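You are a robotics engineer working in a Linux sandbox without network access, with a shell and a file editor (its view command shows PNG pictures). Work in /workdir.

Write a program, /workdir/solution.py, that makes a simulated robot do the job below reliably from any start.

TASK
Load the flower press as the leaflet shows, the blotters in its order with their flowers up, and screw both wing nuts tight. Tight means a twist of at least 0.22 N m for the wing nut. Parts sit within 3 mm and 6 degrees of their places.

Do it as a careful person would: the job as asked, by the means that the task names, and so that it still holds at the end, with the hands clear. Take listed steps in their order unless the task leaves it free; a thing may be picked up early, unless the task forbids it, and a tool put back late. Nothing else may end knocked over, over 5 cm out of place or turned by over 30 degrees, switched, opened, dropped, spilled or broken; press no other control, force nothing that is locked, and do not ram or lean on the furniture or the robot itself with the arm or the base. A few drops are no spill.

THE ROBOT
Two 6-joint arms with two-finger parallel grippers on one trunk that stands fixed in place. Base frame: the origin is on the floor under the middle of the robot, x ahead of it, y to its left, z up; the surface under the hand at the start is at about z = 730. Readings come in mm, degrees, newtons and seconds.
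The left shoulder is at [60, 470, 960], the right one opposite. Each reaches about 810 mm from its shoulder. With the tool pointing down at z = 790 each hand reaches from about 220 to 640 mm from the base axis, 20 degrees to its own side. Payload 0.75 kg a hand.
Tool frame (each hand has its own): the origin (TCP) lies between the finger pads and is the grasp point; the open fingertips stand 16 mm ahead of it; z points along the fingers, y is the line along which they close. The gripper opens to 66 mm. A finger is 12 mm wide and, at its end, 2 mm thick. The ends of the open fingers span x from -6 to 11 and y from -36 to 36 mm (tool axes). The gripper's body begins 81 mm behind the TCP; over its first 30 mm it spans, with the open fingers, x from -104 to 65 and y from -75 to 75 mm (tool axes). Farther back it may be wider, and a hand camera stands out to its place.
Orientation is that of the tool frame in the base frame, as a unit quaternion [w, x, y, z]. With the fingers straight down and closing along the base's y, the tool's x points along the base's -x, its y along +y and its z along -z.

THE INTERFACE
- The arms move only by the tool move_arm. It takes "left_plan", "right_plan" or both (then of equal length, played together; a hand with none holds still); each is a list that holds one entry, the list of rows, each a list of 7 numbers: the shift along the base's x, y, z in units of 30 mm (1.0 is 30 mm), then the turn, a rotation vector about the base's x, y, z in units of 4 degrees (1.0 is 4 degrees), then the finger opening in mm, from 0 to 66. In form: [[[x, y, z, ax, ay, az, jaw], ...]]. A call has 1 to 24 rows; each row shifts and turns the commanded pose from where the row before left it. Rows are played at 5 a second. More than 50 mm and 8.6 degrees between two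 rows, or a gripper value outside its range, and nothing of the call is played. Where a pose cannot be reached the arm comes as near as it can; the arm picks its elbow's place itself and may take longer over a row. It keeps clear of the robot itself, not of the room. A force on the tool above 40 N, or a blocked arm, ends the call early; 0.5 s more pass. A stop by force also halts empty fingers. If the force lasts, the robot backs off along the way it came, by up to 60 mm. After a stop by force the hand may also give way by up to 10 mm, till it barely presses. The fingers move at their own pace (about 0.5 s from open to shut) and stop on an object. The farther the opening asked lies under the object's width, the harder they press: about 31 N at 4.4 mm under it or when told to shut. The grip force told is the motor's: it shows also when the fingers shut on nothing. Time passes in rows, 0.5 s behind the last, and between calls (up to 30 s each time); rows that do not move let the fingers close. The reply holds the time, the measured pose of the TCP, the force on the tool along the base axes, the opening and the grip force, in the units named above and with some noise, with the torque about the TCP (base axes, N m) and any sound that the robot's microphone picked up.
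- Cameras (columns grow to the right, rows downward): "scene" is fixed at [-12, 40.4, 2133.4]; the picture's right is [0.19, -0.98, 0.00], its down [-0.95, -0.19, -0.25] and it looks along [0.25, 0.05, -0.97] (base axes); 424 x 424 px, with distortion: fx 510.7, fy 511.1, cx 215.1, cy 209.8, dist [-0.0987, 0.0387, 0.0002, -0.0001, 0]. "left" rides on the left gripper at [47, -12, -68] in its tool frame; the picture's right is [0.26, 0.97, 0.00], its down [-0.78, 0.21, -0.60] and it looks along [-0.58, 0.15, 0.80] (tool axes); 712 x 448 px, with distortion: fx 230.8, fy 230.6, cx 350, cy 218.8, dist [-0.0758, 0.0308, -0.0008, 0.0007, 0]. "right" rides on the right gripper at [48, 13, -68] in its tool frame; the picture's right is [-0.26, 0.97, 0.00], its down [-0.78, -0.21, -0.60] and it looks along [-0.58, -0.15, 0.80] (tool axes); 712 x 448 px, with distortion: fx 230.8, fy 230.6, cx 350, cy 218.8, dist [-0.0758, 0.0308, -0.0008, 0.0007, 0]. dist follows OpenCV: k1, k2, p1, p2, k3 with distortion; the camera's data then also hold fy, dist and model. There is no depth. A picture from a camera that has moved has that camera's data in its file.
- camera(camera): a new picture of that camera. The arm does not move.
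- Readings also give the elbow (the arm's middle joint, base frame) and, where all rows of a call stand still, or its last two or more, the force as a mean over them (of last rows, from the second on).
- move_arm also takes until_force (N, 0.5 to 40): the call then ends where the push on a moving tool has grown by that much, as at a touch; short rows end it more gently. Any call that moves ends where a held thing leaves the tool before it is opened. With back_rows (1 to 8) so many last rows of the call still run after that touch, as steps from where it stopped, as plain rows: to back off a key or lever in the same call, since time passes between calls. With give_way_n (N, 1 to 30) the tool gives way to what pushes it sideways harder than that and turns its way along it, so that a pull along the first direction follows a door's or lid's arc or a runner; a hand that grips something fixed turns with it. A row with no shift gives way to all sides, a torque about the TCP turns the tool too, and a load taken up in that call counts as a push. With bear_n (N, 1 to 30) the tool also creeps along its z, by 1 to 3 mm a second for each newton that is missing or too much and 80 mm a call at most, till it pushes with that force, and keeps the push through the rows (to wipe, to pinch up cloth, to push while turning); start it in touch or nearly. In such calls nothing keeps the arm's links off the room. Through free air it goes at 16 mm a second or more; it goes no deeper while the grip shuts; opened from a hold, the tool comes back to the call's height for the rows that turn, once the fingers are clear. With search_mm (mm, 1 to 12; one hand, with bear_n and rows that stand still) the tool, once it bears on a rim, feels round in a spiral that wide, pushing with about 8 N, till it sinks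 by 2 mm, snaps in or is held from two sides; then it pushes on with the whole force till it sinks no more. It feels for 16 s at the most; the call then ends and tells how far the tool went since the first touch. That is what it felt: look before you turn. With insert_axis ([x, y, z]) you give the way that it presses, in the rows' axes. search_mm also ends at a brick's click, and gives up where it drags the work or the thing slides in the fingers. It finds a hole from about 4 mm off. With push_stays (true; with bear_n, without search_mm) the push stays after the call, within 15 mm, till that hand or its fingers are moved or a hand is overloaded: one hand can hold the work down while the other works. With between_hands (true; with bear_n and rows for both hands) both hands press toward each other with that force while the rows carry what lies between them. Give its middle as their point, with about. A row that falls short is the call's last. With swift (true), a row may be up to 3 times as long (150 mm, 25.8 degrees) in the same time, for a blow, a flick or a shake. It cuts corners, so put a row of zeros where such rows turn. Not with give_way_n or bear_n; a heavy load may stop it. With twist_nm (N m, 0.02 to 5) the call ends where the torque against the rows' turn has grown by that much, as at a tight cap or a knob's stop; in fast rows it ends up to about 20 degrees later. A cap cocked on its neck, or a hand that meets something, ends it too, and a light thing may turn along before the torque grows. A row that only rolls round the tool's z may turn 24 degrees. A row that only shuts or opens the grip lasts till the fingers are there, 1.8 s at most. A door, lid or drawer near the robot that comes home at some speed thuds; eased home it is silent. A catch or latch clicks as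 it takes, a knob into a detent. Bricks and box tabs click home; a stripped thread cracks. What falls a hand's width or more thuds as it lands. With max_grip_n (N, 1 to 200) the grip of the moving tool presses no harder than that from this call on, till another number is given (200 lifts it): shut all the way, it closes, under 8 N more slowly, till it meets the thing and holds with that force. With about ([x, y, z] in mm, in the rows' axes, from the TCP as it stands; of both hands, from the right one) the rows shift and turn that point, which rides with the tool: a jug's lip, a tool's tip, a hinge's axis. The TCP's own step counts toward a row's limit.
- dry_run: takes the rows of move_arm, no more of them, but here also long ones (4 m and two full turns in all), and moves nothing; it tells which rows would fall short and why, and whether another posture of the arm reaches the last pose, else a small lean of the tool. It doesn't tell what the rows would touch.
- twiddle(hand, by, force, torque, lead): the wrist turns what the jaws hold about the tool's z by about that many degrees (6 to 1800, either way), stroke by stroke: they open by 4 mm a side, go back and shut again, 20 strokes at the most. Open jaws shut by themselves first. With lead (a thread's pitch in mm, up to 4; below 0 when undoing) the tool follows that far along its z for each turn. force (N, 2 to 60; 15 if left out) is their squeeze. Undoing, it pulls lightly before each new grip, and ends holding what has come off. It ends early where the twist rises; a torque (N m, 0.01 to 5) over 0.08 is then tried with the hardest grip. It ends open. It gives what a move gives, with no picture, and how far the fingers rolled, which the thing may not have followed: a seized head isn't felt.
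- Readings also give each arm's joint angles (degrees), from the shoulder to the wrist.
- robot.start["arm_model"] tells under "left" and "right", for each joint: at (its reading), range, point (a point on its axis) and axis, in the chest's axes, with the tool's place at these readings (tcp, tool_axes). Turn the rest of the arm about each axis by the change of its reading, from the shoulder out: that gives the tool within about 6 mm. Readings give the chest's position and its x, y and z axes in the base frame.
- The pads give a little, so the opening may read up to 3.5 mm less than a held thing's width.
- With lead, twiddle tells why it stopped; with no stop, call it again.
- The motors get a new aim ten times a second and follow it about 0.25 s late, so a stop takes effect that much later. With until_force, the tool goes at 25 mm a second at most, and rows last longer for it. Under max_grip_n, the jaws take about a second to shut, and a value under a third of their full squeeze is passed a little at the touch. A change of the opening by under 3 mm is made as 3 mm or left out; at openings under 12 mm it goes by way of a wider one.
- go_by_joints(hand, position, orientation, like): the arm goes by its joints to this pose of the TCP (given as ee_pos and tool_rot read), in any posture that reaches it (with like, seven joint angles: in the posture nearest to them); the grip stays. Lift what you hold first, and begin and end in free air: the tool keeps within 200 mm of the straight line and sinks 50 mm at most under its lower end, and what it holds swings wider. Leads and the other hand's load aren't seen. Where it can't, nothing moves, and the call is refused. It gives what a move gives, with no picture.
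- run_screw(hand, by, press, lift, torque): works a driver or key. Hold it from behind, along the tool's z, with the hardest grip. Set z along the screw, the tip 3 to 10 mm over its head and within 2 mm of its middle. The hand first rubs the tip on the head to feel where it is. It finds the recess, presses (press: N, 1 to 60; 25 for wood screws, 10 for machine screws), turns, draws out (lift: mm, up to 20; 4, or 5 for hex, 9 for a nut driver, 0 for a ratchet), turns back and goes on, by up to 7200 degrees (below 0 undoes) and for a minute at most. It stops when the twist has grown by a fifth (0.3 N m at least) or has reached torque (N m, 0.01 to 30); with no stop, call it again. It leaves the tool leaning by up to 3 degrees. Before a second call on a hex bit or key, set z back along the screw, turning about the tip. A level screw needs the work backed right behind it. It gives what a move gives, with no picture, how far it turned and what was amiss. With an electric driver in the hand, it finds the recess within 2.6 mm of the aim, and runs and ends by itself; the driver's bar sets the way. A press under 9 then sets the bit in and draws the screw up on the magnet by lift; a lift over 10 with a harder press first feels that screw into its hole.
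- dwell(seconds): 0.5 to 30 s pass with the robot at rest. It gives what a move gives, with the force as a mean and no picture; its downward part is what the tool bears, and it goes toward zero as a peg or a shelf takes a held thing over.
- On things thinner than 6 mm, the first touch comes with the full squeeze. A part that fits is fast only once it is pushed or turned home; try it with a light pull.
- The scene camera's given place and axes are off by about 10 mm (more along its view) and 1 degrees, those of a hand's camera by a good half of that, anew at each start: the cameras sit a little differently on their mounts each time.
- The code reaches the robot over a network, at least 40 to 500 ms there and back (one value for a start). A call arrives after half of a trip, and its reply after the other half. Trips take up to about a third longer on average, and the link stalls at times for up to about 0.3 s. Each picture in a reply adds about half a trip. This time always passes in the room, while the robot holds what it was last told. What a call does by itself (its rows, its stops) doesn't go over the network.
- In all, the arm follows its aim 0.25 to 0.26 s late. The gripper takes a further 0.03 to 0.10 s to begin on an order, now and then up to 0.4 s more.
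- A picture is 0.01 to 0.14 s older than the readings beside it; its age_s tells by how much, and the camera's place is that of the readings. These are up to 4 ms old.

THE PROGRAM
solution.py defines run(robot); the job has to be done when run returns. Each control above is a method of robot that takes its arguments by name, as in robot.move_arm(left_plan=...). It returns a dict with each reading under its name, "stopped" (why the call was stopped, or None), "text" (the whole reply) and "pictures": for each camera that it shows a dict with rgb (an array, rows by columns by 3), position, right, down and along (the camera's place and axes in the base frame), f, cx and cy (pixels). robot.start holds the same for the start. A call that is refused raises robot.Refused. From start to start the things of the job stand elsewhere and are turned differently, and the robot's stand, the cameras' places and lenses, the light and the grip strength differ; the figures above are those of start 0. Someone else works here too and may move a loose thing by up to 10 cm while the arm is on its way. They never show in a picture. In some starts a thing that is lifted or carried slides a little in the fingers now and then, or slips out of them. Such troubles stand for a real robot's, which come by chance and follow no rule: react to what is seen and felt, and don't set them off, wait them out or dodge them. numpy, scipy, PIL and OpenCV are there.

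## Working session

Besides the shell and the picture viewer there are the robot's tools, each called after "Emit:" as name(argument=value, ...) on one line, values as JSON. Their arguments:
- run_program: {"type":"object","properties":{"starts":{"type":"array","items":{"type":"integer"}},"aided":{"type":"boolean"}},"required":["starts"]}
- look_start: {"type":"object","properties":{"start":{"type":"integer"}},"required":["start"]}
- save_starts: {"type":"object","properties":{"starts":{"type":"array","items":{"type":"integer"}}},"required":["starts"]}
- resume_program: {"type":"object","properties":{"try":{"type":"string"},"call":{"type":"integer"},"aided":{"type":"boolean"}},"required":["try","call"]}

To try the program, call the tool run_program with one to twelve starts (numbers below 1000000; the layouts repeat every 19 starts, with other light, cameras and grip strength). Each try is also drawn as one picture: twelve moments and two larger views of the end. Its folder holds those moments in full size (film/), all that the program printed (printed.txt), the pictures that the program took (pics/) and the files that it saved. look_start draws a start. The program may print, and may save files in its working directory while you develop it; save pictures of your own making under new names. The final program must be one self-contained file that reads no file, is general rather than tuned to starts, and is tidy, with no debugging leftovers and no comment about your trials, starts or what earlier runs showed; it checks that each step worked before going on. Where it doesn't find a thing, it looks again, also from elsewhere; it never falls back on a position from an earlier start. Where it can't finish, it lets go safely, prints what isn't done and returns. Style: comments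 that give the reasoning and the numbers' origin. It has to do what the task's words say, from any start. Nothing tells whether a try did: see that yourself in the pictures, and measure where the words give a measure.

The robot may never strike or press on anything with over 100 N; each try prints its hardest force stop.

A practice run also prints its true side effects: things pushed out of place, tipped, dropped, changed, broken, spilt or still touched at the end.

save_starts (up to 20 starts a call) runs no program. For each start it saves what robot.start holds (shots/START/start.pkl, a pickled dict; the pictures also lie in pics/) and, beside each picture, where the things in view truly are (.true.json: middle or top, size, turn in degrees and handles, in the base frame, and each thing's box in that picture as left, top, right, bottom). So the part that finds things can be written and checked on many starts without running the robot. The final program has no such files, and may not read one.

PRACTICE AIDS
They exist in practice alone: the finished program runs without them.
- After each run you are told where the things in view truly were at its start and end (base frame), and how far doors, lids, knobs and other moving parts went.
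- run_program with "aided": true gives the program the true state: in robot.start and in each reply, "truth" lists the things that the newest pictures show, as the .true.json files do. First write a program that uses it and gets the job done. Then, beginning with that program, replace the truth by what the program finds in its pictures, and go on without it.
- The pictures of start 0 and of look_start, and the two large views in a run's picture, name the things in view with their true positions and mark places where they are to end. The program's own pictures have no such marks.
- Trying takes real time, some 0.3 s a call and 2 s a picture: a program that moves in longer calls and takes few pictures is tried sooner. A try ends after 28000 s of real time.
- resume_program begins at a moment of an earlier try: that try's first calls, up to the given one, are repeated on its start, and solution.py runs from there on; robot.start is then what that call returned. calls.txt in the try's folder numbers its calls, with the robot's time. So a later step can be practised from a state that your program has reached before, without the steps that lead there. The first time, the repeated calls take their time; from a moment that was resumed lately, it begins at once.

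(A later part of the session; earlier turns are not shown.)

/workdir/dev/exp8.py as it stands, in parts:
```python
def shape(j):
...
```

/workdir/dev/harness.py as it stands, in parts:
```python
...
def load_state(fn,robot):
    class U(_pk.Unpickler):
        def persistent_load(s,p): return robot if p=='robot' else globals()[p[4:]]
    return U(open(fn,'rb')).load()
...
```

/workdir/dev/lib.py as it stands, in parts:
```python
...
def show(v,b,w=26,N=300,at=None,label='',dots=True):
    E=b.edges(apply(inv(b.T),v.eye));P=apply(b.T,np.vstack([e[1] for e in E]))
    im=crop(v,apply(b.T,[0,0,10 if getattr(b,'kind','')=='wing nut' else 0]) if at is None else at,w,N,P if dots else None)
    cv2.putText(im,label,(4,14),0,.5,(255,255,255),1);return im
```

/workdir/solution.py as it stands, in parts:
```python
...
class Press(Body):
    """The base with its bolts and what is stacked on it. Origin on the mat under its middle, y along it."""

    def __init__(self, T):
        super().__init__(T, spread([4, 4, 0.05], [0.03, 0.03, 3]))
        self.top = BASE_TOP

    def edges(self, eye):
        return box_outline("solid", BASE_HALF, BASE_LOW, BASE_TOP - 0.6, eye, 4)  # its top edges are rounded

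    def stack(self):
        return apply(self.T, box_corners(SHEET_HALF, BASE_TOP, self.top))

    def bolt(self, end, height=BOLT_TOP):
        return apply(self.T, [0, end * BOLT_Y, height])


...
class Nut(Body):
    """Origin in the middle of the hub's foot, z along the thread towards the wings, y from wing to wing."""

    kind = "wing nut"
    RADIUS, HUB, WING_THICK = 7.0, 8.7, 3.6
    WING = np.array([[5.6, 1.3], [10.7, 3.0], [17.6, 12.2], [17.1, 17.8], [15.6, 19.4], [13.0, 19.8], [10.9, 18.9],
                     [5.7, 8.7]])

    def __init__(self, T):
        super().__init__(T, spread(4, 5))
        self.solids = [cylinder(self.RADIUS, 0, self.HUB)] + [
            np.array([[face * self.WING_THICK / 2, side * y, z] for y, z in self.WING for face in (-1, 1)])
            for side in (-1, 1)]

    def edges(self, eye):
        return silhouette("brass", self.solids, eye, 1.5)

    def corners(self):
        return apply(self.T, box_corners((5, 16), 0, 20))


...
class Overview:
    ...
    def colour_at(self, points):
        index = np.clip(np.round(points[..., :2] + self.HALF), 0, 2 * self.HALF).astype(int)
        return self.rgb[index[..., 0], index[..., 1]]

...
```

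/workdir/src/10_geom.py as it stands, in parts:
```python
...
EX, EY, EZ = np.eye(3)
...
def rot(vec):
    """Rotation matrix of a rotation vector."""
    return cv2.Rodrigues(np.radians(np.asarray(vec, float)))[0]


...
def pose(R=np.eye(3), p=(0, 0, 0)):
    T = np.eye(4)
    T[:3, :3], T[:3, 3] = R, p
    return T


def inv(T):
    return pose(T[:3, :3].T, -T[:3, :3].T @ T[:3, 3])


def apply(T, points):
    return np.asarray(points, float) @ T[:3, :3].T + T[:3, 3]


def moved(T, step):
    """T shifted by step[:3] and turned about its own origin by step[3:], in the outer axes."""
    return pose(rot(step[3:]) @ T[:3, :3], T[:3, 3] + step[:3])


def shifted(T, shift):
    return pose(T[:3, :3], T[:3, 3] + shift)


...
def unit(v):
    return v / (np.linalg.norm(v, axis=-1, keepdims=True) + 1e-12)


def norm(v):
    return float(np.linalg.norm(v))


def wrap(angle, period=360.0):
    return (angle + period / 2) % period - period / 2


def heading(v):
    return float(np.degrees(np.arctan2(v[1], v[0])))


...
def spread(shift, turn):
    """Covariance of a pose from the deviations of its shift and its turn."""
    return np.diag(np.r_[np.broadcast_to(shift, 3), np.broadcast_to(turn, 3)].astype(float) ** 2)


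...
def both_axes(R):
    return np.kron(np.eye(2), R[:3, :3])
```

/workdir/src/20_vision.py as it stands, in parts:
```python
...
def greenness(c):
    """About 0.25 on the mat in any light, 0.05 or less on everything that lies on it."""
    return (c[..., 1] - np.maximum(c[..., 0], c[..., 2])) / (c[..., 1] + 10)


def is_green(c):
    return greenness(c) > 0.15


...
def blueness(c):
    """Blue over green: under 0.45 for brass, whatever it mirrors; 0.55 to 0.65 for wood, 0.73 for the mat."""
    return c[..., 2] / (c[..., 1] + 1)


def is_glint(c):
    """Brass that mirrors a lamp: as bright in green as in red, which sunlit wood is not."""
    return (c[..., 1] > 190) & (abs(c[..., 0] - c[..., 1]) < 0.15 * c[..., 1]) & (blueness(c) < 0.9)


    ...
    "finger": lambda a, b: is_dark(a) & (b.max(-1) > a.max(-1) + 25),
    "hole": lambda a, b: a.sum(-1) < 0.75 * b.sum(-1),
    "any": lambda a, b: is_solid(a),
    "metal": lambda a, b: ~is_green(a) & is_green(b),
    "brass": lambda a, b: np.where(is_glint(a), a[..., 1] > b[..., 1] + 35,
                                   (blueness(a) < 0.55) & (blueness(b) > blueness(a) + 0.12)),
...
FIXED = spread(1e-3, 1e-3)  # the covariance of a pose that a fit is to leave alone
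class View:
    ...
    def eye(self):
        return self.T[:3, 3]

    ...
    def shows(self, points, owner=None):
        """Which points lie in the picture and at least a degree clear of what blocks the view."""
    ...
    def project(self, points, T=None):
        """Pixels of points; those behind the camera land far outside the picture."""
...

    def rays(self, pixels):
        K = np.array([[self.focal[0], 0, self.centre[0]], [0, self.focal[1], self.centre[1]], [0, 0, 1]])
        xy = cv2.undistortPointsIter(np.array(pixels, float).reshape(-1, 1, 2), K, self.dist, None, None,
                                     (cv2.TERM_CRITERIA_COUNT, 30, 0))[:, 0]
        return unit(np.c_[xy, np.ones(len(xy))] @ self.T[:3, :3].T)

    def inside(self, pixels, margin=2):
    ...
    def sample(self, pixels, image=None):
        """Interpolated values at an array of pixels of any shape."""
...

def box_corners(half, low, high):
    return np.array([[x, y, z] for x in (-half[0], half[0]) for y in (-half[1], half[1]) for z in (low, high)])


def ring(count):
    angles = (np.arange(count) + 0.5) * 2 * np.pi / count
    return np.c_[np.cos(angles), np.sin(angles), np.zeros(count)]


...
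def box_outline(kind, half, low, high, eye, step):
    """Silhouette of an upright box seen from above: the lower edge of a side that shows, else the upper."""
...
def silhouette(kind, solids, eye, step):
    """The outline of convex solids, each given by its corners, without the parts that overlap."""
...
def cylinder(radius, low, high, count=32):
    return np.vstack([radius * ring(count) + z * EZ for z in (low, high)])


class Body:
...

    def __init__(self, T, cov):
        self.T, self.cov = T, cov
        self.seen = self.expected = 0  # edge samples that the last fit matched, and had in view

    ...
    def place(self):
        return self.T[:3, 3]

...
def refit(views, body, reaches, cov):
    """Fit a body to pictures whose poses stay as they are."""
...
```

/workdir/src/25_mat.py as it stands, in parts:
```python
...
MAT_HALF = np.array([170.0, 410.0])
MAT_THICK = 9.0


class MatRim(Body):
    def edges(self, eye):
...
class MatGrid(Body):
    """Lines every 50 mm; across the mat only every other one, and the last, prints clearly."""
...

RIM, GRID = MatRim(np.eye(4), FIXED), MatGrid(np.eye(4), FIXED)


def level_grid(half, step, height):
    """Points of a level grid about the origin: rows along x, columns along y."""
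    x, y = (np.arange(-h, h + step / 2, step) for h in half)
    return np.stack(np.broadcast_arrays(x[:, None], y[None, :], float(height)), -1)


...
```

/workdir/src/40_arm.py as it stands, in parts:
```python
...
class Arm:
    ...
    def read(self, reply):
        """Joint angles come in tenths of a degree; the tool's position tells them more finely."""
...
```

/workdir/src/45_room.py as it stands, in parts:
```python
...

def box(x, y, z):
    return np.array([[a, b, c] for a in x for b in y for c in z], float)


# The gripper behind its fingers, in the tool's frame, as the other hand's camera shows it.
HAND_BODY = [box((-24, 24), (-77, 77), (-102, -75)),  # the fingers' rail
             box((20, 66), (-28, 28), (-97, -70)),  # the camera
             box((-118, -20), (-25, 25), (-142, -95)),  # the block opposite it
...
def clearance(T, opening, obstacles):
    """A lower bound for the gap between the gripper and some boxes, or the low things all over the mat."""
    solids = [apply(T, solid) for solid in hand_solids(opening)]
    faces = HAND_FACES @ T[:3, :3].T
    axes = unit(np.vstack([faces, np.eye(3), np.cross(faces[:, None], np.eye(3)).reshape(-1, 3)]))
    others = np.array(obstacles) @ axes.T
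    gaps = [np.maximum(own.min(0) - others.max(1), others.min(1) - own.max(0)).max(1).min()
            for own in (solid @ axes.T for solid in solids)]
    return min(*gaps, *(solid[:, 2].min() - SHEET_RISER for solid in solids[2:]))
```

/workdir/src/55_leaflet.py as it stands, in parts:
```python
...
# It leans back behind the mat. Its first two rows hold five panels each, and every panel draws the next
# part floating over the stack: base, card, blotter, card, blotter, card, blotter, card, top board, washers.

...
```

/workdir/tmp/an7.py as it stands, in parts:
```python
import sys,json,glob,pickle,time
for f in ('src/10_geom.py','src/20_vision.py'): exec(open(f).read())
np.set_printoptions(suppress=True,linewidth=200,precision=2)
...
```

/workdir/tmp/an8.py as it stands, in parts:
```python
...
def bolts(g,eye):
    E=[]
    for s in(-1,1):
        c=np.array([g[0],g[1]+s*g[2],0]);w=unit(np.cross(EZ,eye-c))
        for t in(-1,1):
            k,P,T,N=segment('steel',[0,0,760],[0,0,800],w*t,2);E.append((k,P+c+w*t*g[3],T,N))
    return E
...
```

View /workdir/tmp/a.png

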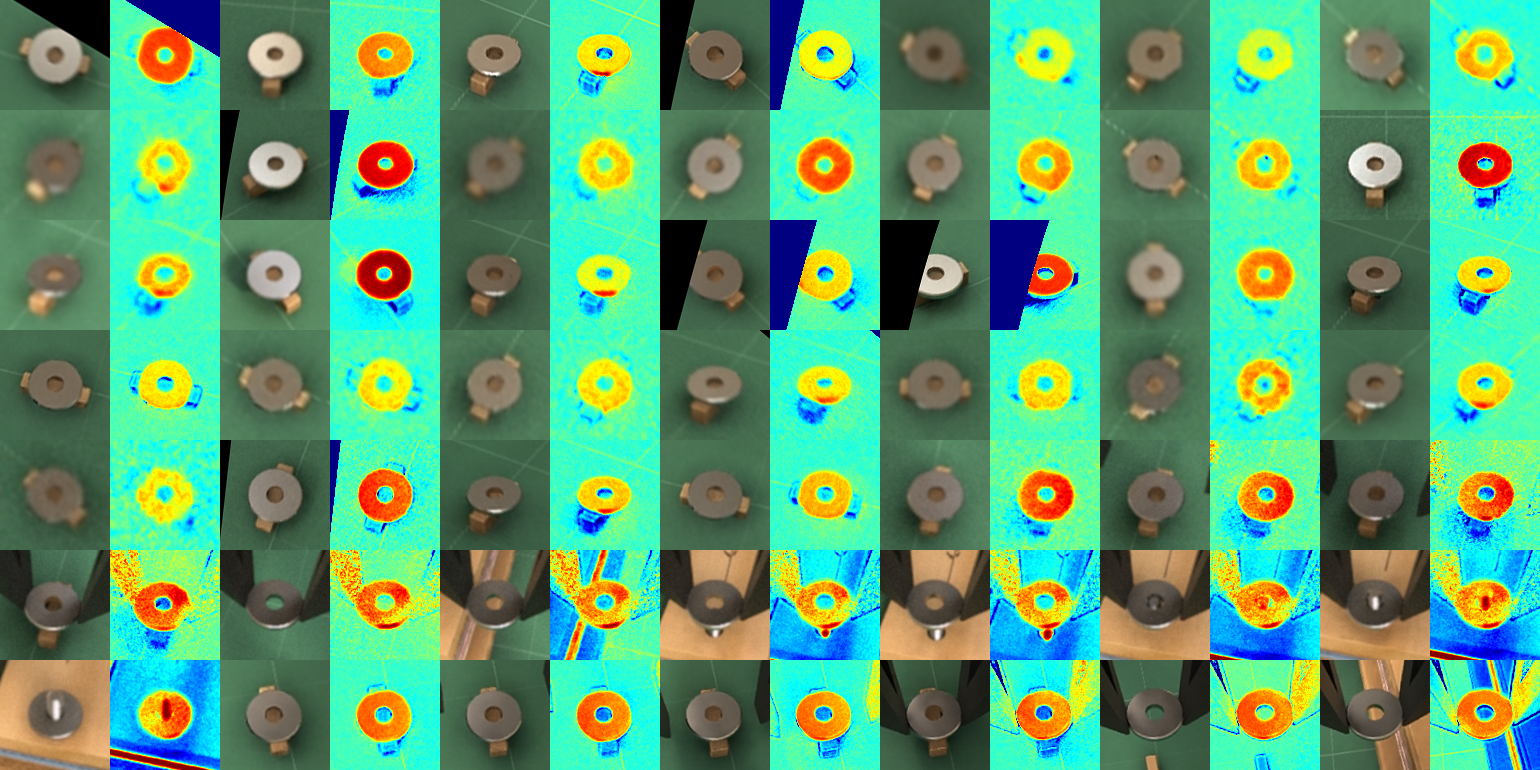

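```bash
cd /workdir && python3 - <<'E'
s=open('src/20_vision.py').read()
s=s.replace('''    "hole": lambda a, b: a.sum(-1) < 0.75 * b.sum(-1),
''','')
s=s.replace('''    "metal": lambda a, b: ~is_green(a) & is_green(b),
''','''    "steel": lambda a, b: ~is_green(a) & (blueness(a) > 0.72) & (is_green(b) | (blueness(b) < blueness(a) - 0.08)),
''')
s=s.replace('''"""Blue over green: under 0.45 for brass, whatever it mirrors; 0.55 to 0.65 for wood, 0.73 for the mat."""''','''"""Blue over green: under 0.45 for brass, 0.5 to 0.7 for wood, 0.73 for the mat and over 0.78 for steel."""''')
s=s.replace('''def is_glint(c):''','''def is_brass(c):
    return (blueness(c) < 0.45) & (c[..., 0] > c[..., 1])


def is_glint(c):''')
open('src/20_vision.py','w').write(s)
E
cat > src/50_parts.py <<'E'
# ---------------------------------------------------------------- the parts
# Their sizes were measured in the hand cameras' pictures.

SHEET_HALF = np.array([26.0, 90.0])
THICKNESS = {"card": 4.0, "white blotter": 3.4, "pink blotter": 3.4, "blue blotter": 3.4, "top board": 12.0}
BOLT_Y = 76.0  # bolts and holes lie this far from the middle; 6 mm bolts in 8 mm holes
BOLT_TOP = 70.0
BASE_HALF = np.array([39.8, 104.7])
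BASE_TOP = 17.5
BASE_SIDES = (4.0, 15.4)  # it stands on feet, and its top edges are rounded
NUT_MIDDLE = np.array([0, 0, 9.0])


def own_axes(T, cov):
    """A covariance given along a body's own axes, in the mat's."""
    return both_axes(T) @ cov @ both_axes(T).T


def at_rim(place):
    return abs((abs(place[:2]) - MAT_HALF).max()) < 22


class Press(Body):
    """The base with its bolts and what is stacked on it. Origin on the mat under its middle, y along it."""

    def __init__(self, T):
        super().__init__(T)
        self.top = BASE_TOP

    def edges(self, eye):
        return box_outline("solid", BASE_HALF, *BASE_SIDES, eye, 4)

    def see(self, views, reaches=(10, 5, 2)):
        refit(views, self, reaches, spread([3, 3, 0.05], [0.03, 0.03, 2]))

    def stack(self):
        return apply(self.T, box_corners(SHEET_HALF, 0, self.top))

    def bolt(self, end, height=BOLT_TOP):
        return apply(self.T, [0, end * BOLT_Y, height])

    def covers(self, points, margin):
        return (abs(apply(inv(self.T), points)[..., :2]) < BASE_HALF + margin).all(-1)

    def solids(self):
        """As obstacles; each bolt with room for a wing nut."""
        return [apply(self.T, box_corners(BASE_HALF, 0, BASE_TOP)), self.stack(),
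                *(self.bolt(end, 0) + box_corners((18, 18), 0, BOLT_TOP + 14) for end in (-1, 1))]


class Part(Body):
    """Something to put on the bolts. It is made of convex solids, and its holes are given by their lower ends."""

    kind = solids = holes = None
    in_hand = None  # its pose in the frame of the tool that holds it

    def corners(self):
        points = np.vstack(self.solids)
        return apply(self.T, box(*np.transpose([points.min(0), points.max(0)])))

    def height_over_bolts(self):
        return apply(self.T, self.holes)[:, 2].max() - BOLT_TOP


class Sheet(Part):
    """A card, a blotter or the top board. Origin in the middle of its underside, y along it."""

    holes = np.array([[0, -BOLT_Y, 0], [0, BOLT_Y, 0]])

    def __init__(self, kind, T):
        super().__init__(T)
        self.kind, self.thick = kind, THICKNESS[kind]
        self.solids = [box_corners(SHEET_HALF, 0, self.thick)]

    def edges(self, eye):
        on_green = self.in_hand is None and self.place[2] < BASE_TOP
        return box_outline("solid" if on_green else "any", SHEET_HALF, 0, self.thick, eye, 4)

    def see(self, views):
        refit(views, self, (10, 5, 3, 2), own_axes(self.T, spread([4, 4, 3], [0.5, 0.7, 3])))


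class Washer(Part):
    """Origin in the middle of its underside; y along the bar that it lies on."""

    kind = "washer"
    RADIUS, THICK = 11.0, 3.0
    solids = [cylinder(RADIUS, 0, THICK)]
    holes = np.zeros((1, 3))

    def edges(self, eye):
        return silhouette("steel", self.solids, eye, 1.5)

    def see(self, views):
        refit(views, self, (10, 6, 3, 2), spread([4, 4, 0.3], 0.5))


class Nut(Part):
    """Origin in the middle of the hub's foot, z along the thread towards the wings, y from wing to wing."""

    kind = "wing nut"
    WING = [(5.6, 1.3), (10.7, 3.0), (17.6, 12.2), (17.1, 17.8), (15.6, 19.4), (13.0, 19.8), (10.9, 18.9), (5.7, 8.7)]
    holes = np.zeros((1, 3))

    def __init__(self, T):
        super().__init__(T)
        wings = [[[face, side * y, z] for y, z in self.WING for face in (-1.8, 1.8)] for side in (-1, 1)]
        self.solids = [cylinder(7, 0, 8.7), *np.array(wings)]

    @property
    def stands(self):
        return self.T[2, 2] > 0.97

    def edges(self, eye):
        return silhouette("brass", self.solids, eye, 1.5)

    def see(self, views):
        """Fit it as resting on the mat or the table: a picture tells distance poorly, but the floor does."""
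        turn = [1, 1, 8] if self.stands else [8, 6 if at_rim(self.place) else 1, 8]
        for reaches in ((6, 4), (3,), (2,)):
            corners, sight = apply(self.T, np.vstack(self.solids)), self.place - views[-1].eye
            self.T = shifted(self.T, -(corners[:, 2] - floor_at(corners, -2)).min() * sight / sight[2])
            refit(views, self, reaches, spread([4, 4, 0.2], 0) + own_axes(self.T, spread(0, turn)))


def nut_attitude(yaw, pitch, roll):
    """A nut with its wings towards yaw and raised by pitch: 0 on its side, 90 standing."""
    return rot(EZ * yaw) @ rot(EY * -pitch) @ rot(EX * roll) @ np.array([[0.0, 0, 1], [0, -1, 0], [1, 0, 0]])


def brass_patch(view, place):
    """The pixels of the patch of brass nearest a place, or None."""
    scale = view.focal[0] / norm(place - view.eye)  # pixels a millimetre
    mask = cv2.morphologyEx(np.uint8(is_brass(view.smooth) | is_glint(view.smooth)), cv2.MORPH_OPEN, np.ones((3, 3)))
    _, labels, stats, centres = cv2.connectedComponentsWithStats(cv2.dilate(mask, np.ones((5, 5))))
    areas = stats[:, cv2.CC_STAT_AREA] / scale ** 2
    distances = np.linalg.norm(centres - view.project(place), axis=1) / scale
    distances[(areas < 100) | (areas > 1200)] = np.inf
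    return np.argwhere((labels == distances.argmin()) & (mask > 0))[:, ::-1] if distances.min() < 25 else None


def recognise_nut(views, place):
    """The nut near a place, however it lies, from close views; None if there is none.

    On a flat top it stands, or lies rolled by up to 16 degrees, when a wing is down; against the mat's
    edge it may lean any way. Attitudes are ranked by how their outline covers the brass, and the best fitted.
    """
    patches = [(view, pixels) for view in views for pixels in [brass_patch(view, place)] if pixels is not None]
    if not patches:
        return None
    middle = np.mean([view.ground(pixels.mean(0), place[2]) for view, pixels in patches], 0)

    def overlap(nut):
        total = 0
        for view, pixels in patches:
            drawn = np.zeros((200, 200), np.uint8)
            for solid in nut.solids:
                outline = view.project(apply(nut.T, solid)) - pixels.mean(0) + 100
                cv2.fillConvexPoly(drawn, cv2.convexHull(np.int32(outline.round())), 1)
            moments = cv2.moments(drawn)
            centre = np.array([moments["m10"], moments["m01"]]) / max(moments["m00"], 1)
            columns, rows = np.clip(np.round(pixels - pixels.mean(0) + centre), 0, 199).astype(int).T
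            shared = drawn[rows, columns].sum()
            total += shared / (len(pixels) + moments["m00"] - shared)
        return total

    pitches = (-20, 0, 20, 40) if at_rim(middle) else (0,)
    leans = [(pitch, roll) for pitch in pitches for roll in (-16, 0, 16)] + [(90, 0)]
    nuts = [Nut(pose(R, middle - R @ NUT_MIDDLE)) for pitch, roll in leans
            for R in (nut_attitude(yaw, pitch, roll) for yaw in range(0, 180 if pitch == 90 else 360, 15))]
    nuts = sorted(nuts, key=overlap, reverse=True)[:4 + len(pitches)]
    for nut in nuts:
        nut.see(views)
    nut = max(nuts, key=lambda nut: nut.seen)
    return nut if nut.share > 0.5 else None


def sheet_kind(colour_at):
    """Which sheet shows at a place, if any; colour_at gives the colours at points of the sheet's frame."""
    along = np.arange(-44, 45, 2.0)[:, None] * EY
    margins = np.array([colour_at(along + x * EX) for x in (-22, 22)])  # bare of flowers and print
    middle = np.array([colour_at(along + x * EX) for x in range(-14, 15, 2)])
    red, green, blue = colour = np.median(margins, (0, 1))
    # Flowers and print are darker than both margins in some channel; a shadow falls on a margin too.
    printed = (middle < 0.8 * margins.min(0)).any((0, 2)).mean()
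    sheet_kind.dbg=(printed,colour) #DEV
    if greenness(colour) > 0.12:
        return None
    if blue < 0.7 * red and blue < 0.83 * green:  # wood and card are alike, but the top board bears a sprig
        return "top board" if printed > 0.4 else "card"
    if printed < 0.3:  # a blotter with its flowers down
        return None
    return "blue blotter" if blue > 1.1 * red else "pink blotter" if red > 1.09 * green else "white blotter"


E
cat > src/52_overview.py <<'E'
# ---------------------------------------------------------------- finding the parts

class Overview:
    """The mat and its surroundings from above at a millimetre a pixel, each spot from the view that shows it best."""

    HALF = MAT_HALF + [70, 60]

    def __init__(self, views):
        self.views = views
        self.points = level_grid(self.HALF, 1, LOW_THINGS)
        coarse = self.points[::4, ::4]
        quality = [np.full(coarse.shape[:2], 1e-9)]
        for view in views:
            sight = view.eye - coarse
            free = cv2.erode(np.uint8(view.shows(coarse)), np.ones((3, 3)))
            quality.append(free * sight[..., 2] / np.linalg.norm(sight, axis=-1) ** 3)
        source = np.argmax(quality, 0).repeat(4, 0).repeat(4, 1)[:len(self.points), :self.points.shape[1]]
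        self.rgb = np.zeros(self.points.shape, np.float32)
        for number, view in enumerate(views, 1):
            self.rgb[source == number] = view.sample(view.project(self.points[source == number]))
        on_mat = (abs(self.points[..., :2]) < MAT_HALF - 7).all(-1)
        self.things = (greenness(self.rgb) < 0.12) & (self.rgb.max(-1) > 45) & on_mat
        # Taken: not seen to be bare mat. Flecks of paint don't count.
        self.taken = cv2.morphologyEx(np.uint8((greenness(self.rgb) < 0.12) & on_mat), cv2.MORPH_OPEN, np.ones((6, 6)))
        self.elbow_room = cv2.distanceTransform(np.uint8(on_mat & (self.taken == 0)), cv2.DIST_L2, 5)

    def at(self, image, points):
        index = np.clip(np.round(points[..., :2] + self.HALF), 0, 2 * self.HALF).astype(int)
        return image[index[..., 0], index[..., 1]]

    def patches(self, mask, thinnest):
        """The patches of a mask without their thin parts, each as its points."""
        filled = np.uint8(mask)
        for contour in cv2.findContours(filled, cv2.RETR_LIST, cv2.CHAIN_APPROX_SIMPLE)[0]:
            if cv2.contourArea(contour) < 300:  # bolt holes and print
                cv2.fillPoly(filled, [contour], 1)
        kernel = cv2.getStructuringElement(cv2.MORPH_ELLIPSE, (thinnest, thinnest))
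        count, labels = cv2.connectedComponents(cv2.morphologyEx(filled, cv2.MORPH_OPEN, kernel))
        return [self.points[labels == label] for label in range(1, count)]

    def press(self):
        """The best fit among the patches as large as the base; a stack on it makes its patch larger."""
        guesses = [Press(moved(T, np.r_[shift, 0, 0, 0])) for T, size in map(rectangle, self.patches(self.things, 61))
                   if (size > 2 * BASE_HALF - 15).all() for shift in (np.zeros(3), *(12 * ring(6)))]
        for press in guesses:
            press.see(self.views, (10, 8, 4, 2))
        return max((press for press in guesses if press.share > 0.4), key=lambda press: press.seen, default=None)

    def sheets(self, clear):
        found = []
        for T, size in map(rectangle, self.patches(self.things & clear, 37)):
            kind = sheet_kind(lambda points: self.at(self.rgb, apply(T, points)))
            note('   ',kind,T[:2,3],size,sheet_kind.dbg) #DEV
            if kind and (abs(size - 2 * SHEET_HALF - 5) < [12, 16]).all():  # a thick one's sides add to it
                sheet = Sheet(kind, shifted(T, LOW_THINGS * EZ))
                views = [view for view in self.views if view.shows(sheet.place)]
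                refit(views, sheet, (8, 6, 4, 2), own_axes(T, spread([4, 4, 6], [3, 3, 3])))
                found.append(sheet)
        return found

    def washers(self, clear):
        found = []
        steel = (greenness(self.rgb) < 0.12) & (blueness(self.rgb) > 0.75)
        for T, size in map(rectangle, self.patches(steel & clear, 13)):
            if (abs(size - 2 * Washer.RADIUS) < 7).all():
                # Its bar sticks out at both sides.
                rim = self.at(self.things, T[:3, 3] + 14 * ring(36)[:, None] + ring(36)[:, None] * [[0], [1], [2]])
                yaw = heading(rim.sum(1) @ ring(36)[np.arange(36) * 2 % 36]) / 2 - 90 if rim.any() else 0
                options = [Washer(pose(rot(EZ * yaw), [*T[:2, 3], z])) for z in (BAR_TOP, floor_at(T[:3, 3]))]
                for washer in options:
                    washer.see(self.views)
                found.append(max(options, key=lambda washer: washer.seen))
                note('   washer',found[-1].place,yaw,[(w.seen,w.expected) for w in options]) #DEV
        return [washer for washer in found if washer.share > 0.4]

    def brass(self, clear):
        """Places that may hold a nut, the likeliest first."""
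        weight = np.clip(0.55 - blueness(self.rgb), 0, 0.2) * (self.rgb[..., 0] > self.rgb[..., 1])
        weight = (weight + 0.08 * is_glint(self.rgb)) * (self.rgb.max(-1) > 25) * clear
        # A nut stands out from what is round it; grain and sunlight on the table reach farther.
        weight = cv2.GaussianBlur(weight, (0, 0), 6) - 1.5 * cv2.GaussianBlur(weight, (0, 0), 18)
        peaks = (weight == cv2.dilate(weight, np.ones((37, 37)))) & (weight > 0.008)
        places = self.points[peaks][np.argsort(-weight[peaks])][:5]
        note('   brass',-np.sort(-weight[peaks])[:5]*100) #DEV
        return [np.r_[place[:2], floor_at(place) + 7] for place in places]


def rectangle(points):
    """The rectangle round some points: its pose on the mat, y along the long side, and (width, length)."""
    middle, size, angle = cv2.minAreaRect(np.float32(points[:, :2]))
    return pose(rot(EZ * wrap(angle + 90 * (size[0] > size[1]), 180)), [*middle, 0]), np.sort(size)


E
python3 - <<'E'
import os
os.chdir('/workdir')
s=open('src/20_vision.py').read()
s=s.replace('''    def rays(self, pixels):
        K = np.array([[self.focal[0], 0, self.centre[0]], [0, self.focal[1], self.centre[1]], [0, 0, 1]])
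        xy = cv2.undistortPointsIter(np.array(pixels, float).reshape(-1, 1, 2), K, self.dist, None, None,
                                     (cv2.TERM_CRITERIA_COUNT, 30, 0))[:, 0]
        return unit(np.c_[xy, np.ones(len(xy))] @ self.T[:3, :3].T)
''','''    def ground(self, pixel, height):
        """The point at a height that a pixel shows."""
        K = np.array([[self.focal[0], 0, self.centre[0]], [0, self.focal[1], self.centre[1]], [0, 0, 1]])
        ray = self.T[:3, :3] @ np.r_[cv2.undistortPoints(np.array([[pixel]], float), K, self.dist)[0, 0], 1]
        return self.eye + ray * (height - self.eye[2]) / ray[2]
''')
s=s.replace("def __init__(self, T, cov):\n        self.T, self.cov = T, cov","def __init__(self, T, cov=FIXED):\n        self.T, self.cov = T, cov")
s=s.replace('''def box_corners(half, low, high):
    return np.array([[x, y, z] for x in (-half[0], half[0]) for y in (-half[1], half[1]) for z in (low, high)])
''','''def box(x, y, z):
    return np.array([[a, b, c] for a in x for b in y for c in z], float)


def box_corners(half, low, high):
    return box((-half[0], half[0]), (-half[1], half[1]), (low, high))
''')
open('src/20_vision.py','w').write(s)
s=open('src/25_mat.py').read()
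s=s.replace('''MAT_THICK = 9.0
''','''MAT_THICK = 9.0
LOW_THINGS = 10.0  # the sheets lie on blocks this high
BAR_TOP = 8.0  # and the washers on bars
''').replace('''MatRim(np.eye(4), FIXED), MatGrid(np.eye(4), FIXED)
''','''MatRim(np.eye(4)), MatGrid(np.eye(4))


def floor_at(points, margin=0):
    """The height of the mat, taken larger by a margin, or beside it of the table."""
    return np.where((abs(points[..., :2]) < MAT_HALF + margin).all(-1), 0, -MAT_THICK)
''')
open('src/25_mat.py','w').write(s)
s=open('src/45_room.py').read()
s=s.replace('''def box(x, y, z):
    return np.array([[a, b, c] for a in x for b in y for c in z], float)


''','').replace('SHEET_RISER','LOW_THINGS')
open('src/45_room.py','w').write(s)
E
cat > tmp/d11.py <<'E'
exec(open('/workdir/dev/lib.py').read())
DS={int(d.split('start')[1]):d for d in sorted(glob.glob('runs/02[67]_start*'))}
LOG=[]
def note(*a): LOG.append(a)
for s,d in list(DS.items())[int(sys.argv[1])::2]:
    D=load_state(d+'/data.pkl',None);V=load_state(d+'/survey.pkl',None);t0=time.time();LOG.clear()
    o=Overview(V);P=o.press();clear=~P.covers(o.points,6);S=o.sheets(clear)
    for h in S: clear&=~(abs(apply(inv(h.T),o.points)[...,:2])<SHEET_HALF+6).all(-1)
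    W=o.washers(clear);B=o.brass(clear)
    print(s,'%.1fs'%(time.time()-t0),P.place[:2],'%.2f'%P.share,' '.join('%s%.0f(%.2f)'%(h.kind[0],h.place[2],l[4][0]) for h,l in zip(S,LOG)),len(S))
    print('     ',[(l[1].round().tolist(),round(l[2]),l[3]) for l in LOG if 'washer' in l[0]],LOG[-1][1],[[round(norm((b-p)[:2])) for b in B[:3]] for t,p,_ in D['nuts']])
E
(python3 tmp/d11.py 0 >tmp/o0 & python3 tmp/d11.py 1 > tmp/o1; wait); cat tmp/o0 tmp/o1 | sed 's/np.int64//g'
```

```text
19 4.3s [20.16  0.05] 0.84 c10(0.00) c11(0.00) w11(0.96) b10(0.69) t10(0.67) c12(0.00) p11(0.69) c11(0.00) 8
      [([-105.0, -115.0, 9.0], -8, [(112, (138)), (57, (146))]), ([-105.0, 115.0, 8.0], -178, [(154, (209)), (60, (217))])] [7.29 7.02 2.41 2.25 2.18] [[4, 169, 372], [165, 4, 267]]
21 3.3s [20.13  0.11] 0.88 c11(0.00) c10(0.00) w10(0.91) b10(0.71) t10(0.71) c11(0.00) p11(0.67) c11(0.00) 8
      [([-105.0, -115.0, 8.0], -3, [(129, (174)), (84, (174))]), ([-105.0, 115.0, 8.0], -178, [(149, (201)), (74, (201))])] [8.19 7.91 1.99 1.02] [[86, 8, 412], [6, 78, 468]]
23 3.4s [19.93  0.13] 0.83 c10(0.00) c11(0.00) w11(0.96) b10(0.69) t11(0.58) c12(0.00) p11(0.69) c11(0.00) 8
      [([-105.0, -115.0, 9.0], -8, [(169, (202)), (90, (215))]), ([-105.0, 116.0, 9.0], -179, [(159, (204)), (68, (217))])] [8.35 7.34 2.51 2.42 1.82] [[303, 6, 350], [4, 306, 131]]
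25 4.0s [20.07  0.25] 0.97 c11(0.00) c11(0.00) b10(0.69) w10(1.00) t10(0.73) c11(0.00) p11(0.71) c11(0.00) 8
      [([-105.0, -115.0, 8.0], -11, [(99, (132)), (80, (142))]), ([-105.0, 115.0, 8.0], -176, [(115, (164)), (37, (168))])] [6.64 6.4  2.88 2.82 2.81] [[346, 3, 411], [7, 340, 325]]
27 4.0s [20.01 -0.15] 0.91 c10(0.00) c11(0.00) w10(0.96) b10(0.69) t10(0.80) c11(0.00) p10(0.71) c11(0.00) 8
      [([-105.0, -115.0, 8.0], -6, [(93, (132)), (68, (133))]), ([-105.0, 115.0, 8.0], -1, [(161, (219)), (76, (219))])] [7.71 7.51 3.37 2.56 2.15] [[4, 263, 400], [261, 4, 141]]
29 3.0s [20.06  0.18] 0.95 c10(0.00) c11(0.00) w10(0.98) b10(0.73) t10(0.67) c11(0.00) p11(0.71) c11(0.00) 8
      [([-105.0, -115.0, 8.0], -8, [(102, (127)), (70, (136))]), ([-105.0, 116.0, 8.0], -179, [(92, (129)), (51, (135))])] [8.35 6.95 2.23 2.19 1.88] [[66, 5, 561], [1, 67, 615]]
32 3.4s [20.06  0.03] 0.84 c11(0.00) c11(0.00) w10(0.96) b10(0.67) t11(0.69) c11(0.00) p11(0.71) c11(0.00) 8
      [([-105.0, -115.0, 8.0], -3, [(176, (219)), (82, (220))]), ([-105.0, 115.0, 8.0], -174, [(169, (217)), (82, (218))])] [8.17 6.56 0.88] [[5, 302, 384], [294, 9, 131]]
34 3.8s [20.13 -0.16] 0.90 c11(0.00) c10(0.00) w10(0.93) b10(0.69) t10(0.73) c11(0.00) p11(0.69) c11(0.00) 8
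      [([-105.0, -115.0, 8.0], -7, [(108, (152)), (76, (164))]), ([-105.0, 115.0, 8.0], -2, [(176, (240)), (83, (241))])] [8.04 7.47 1.5 ] [[192, 3, 185], [4, 196, 327]]
20 3.8s [20.09  0.1 ] 0.96 c11(0.00) c10(0.00) w10(0.98) b10(0.76) t10(0.78) c11(0.00) p10(0.71) c11(0.00) 8
      [([-105.0, -115.0, 8.0], -11, [(122, (174)), (66, (175))]), ([-105.0, 115.0, 8.0], -179, [(122, (172)), (46, (172))])] [8.85 7.77 2.55 2.43 2.33] [[244, 5, 253], [4, 242, 369]]
22 3.3s [20.01  0.1 ] 0.94 c11(0.00) c11(0.00) w10(0.91) b10(0.67) t10(0.67) c12(0.00) p10(0.71) c11(0.00) 8
      [([-106.0, -116.0, 8.0], -7, [(117, (159)), (78, (175))]), ([-105.0, 115.0, 8.0], -179, [(179, (227)), (100, (229))])] [8.97 6.3  3.2  3.18 3.15] [[5, 272, 566], [277, 7, 296]]
24 4.0s [20.1  -0.07] 0.89 c11(0.00) c11(0.00) w10(0.96) b10(0.67) t10(0.69) c11(0.00) p11(0.69) c11(0.00) 8
      [([-105.0, -115.0, 8.0], -179, [(147, (176)), (75, (177))]), ([-105.0, 116.0, 8.0], -179, [(123, (158)), (67, (171))])] [7.8  7.57 2.56 2.24 1.83] [[85, 4, 267], [6, 84, 339]]
26 3.9s [20.04  0.1 ] 0.91 c10(0.00) c11(0.00) w10(0.93) b10(0.69) t10(0.64) c11(0.00) p11(0.69) c11(0.00) 8
      [([-105.0, -115.0, 8.0], -1, [(103, (122)), (75, (129))]), ([-105.0, 115.0, 8.0], -1, [(149, (220)), (77, (221))])] [7.74 6.43 3.4  3.17 3.07] [[216, 12, 423], [4, 223, 580]]
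28 3.8s [19.99  0.16] 0.87 c10(0.00) c10(0.00) b10(0.64) w10(1.00) t10(0.80) c11(0.00) c12(0.00) p10(0.69) 8
      [([-105.0, -115.0, 8.0], -6, [(79, (94)), (78, (94))]), ([-105.0, 115.0, 8.0], -2, [(77, (91)), (49, (91))])] [8.18 6.55 1.15] [[327, 8, 277], [6, 329, 323]]
30 3.7s [20.07 -0.03] 0.92 c10(0.00) c11(0.00) w10(0.98) b10(0.71) t10(0.73) c11(0.00) p11(0.71) c11(0.00) 8
      [([-105.0, -115.0, 8.0], -6, [(103, (139)), (81, (151))]), ([-105.0, 115.0, 8.0], -178, [(129, (182)), (79, (193))])] [8.9  6.55 3.22 2.14 1.69] [[5, 141, 109], [140, 6, 252]]
33 3.7s [20.01  0.19] 0.96 c10(0.00) c11(0.00) b10(0.71) w10(1.00) t10(0.73) c11(0.00) p11(0.69) c11(0.00) 8
      [([-105.0, -115.0, 8.0], -179, [(116, (171)), (74, (183))]), ([-105.0, 115.0, 8.0], -175, [(95, (163)), (41, (172))])] [6.22 3.16 3.15 2.74 2.7 ] [[6, 125, 209], [314, 431, 475]]
37 3.2s [20.03  0.06] 0.93 c11(0.00) c11(0.00) w10(0.96) b10(0.69) t10(0.73) c11(0.00) p10(0.71) c11(0.00) 8
      [([-105.0, -115.0, 8.0], -7, [(101, (148)), (85, (156))]), ([-106.0, 116.0, 8.0], -174, [(93, (130)), (53, (147))])] [6.72 2.76 2.04 1.8  1.64] [[317, 15, 333], [8, 301, 512]]
```

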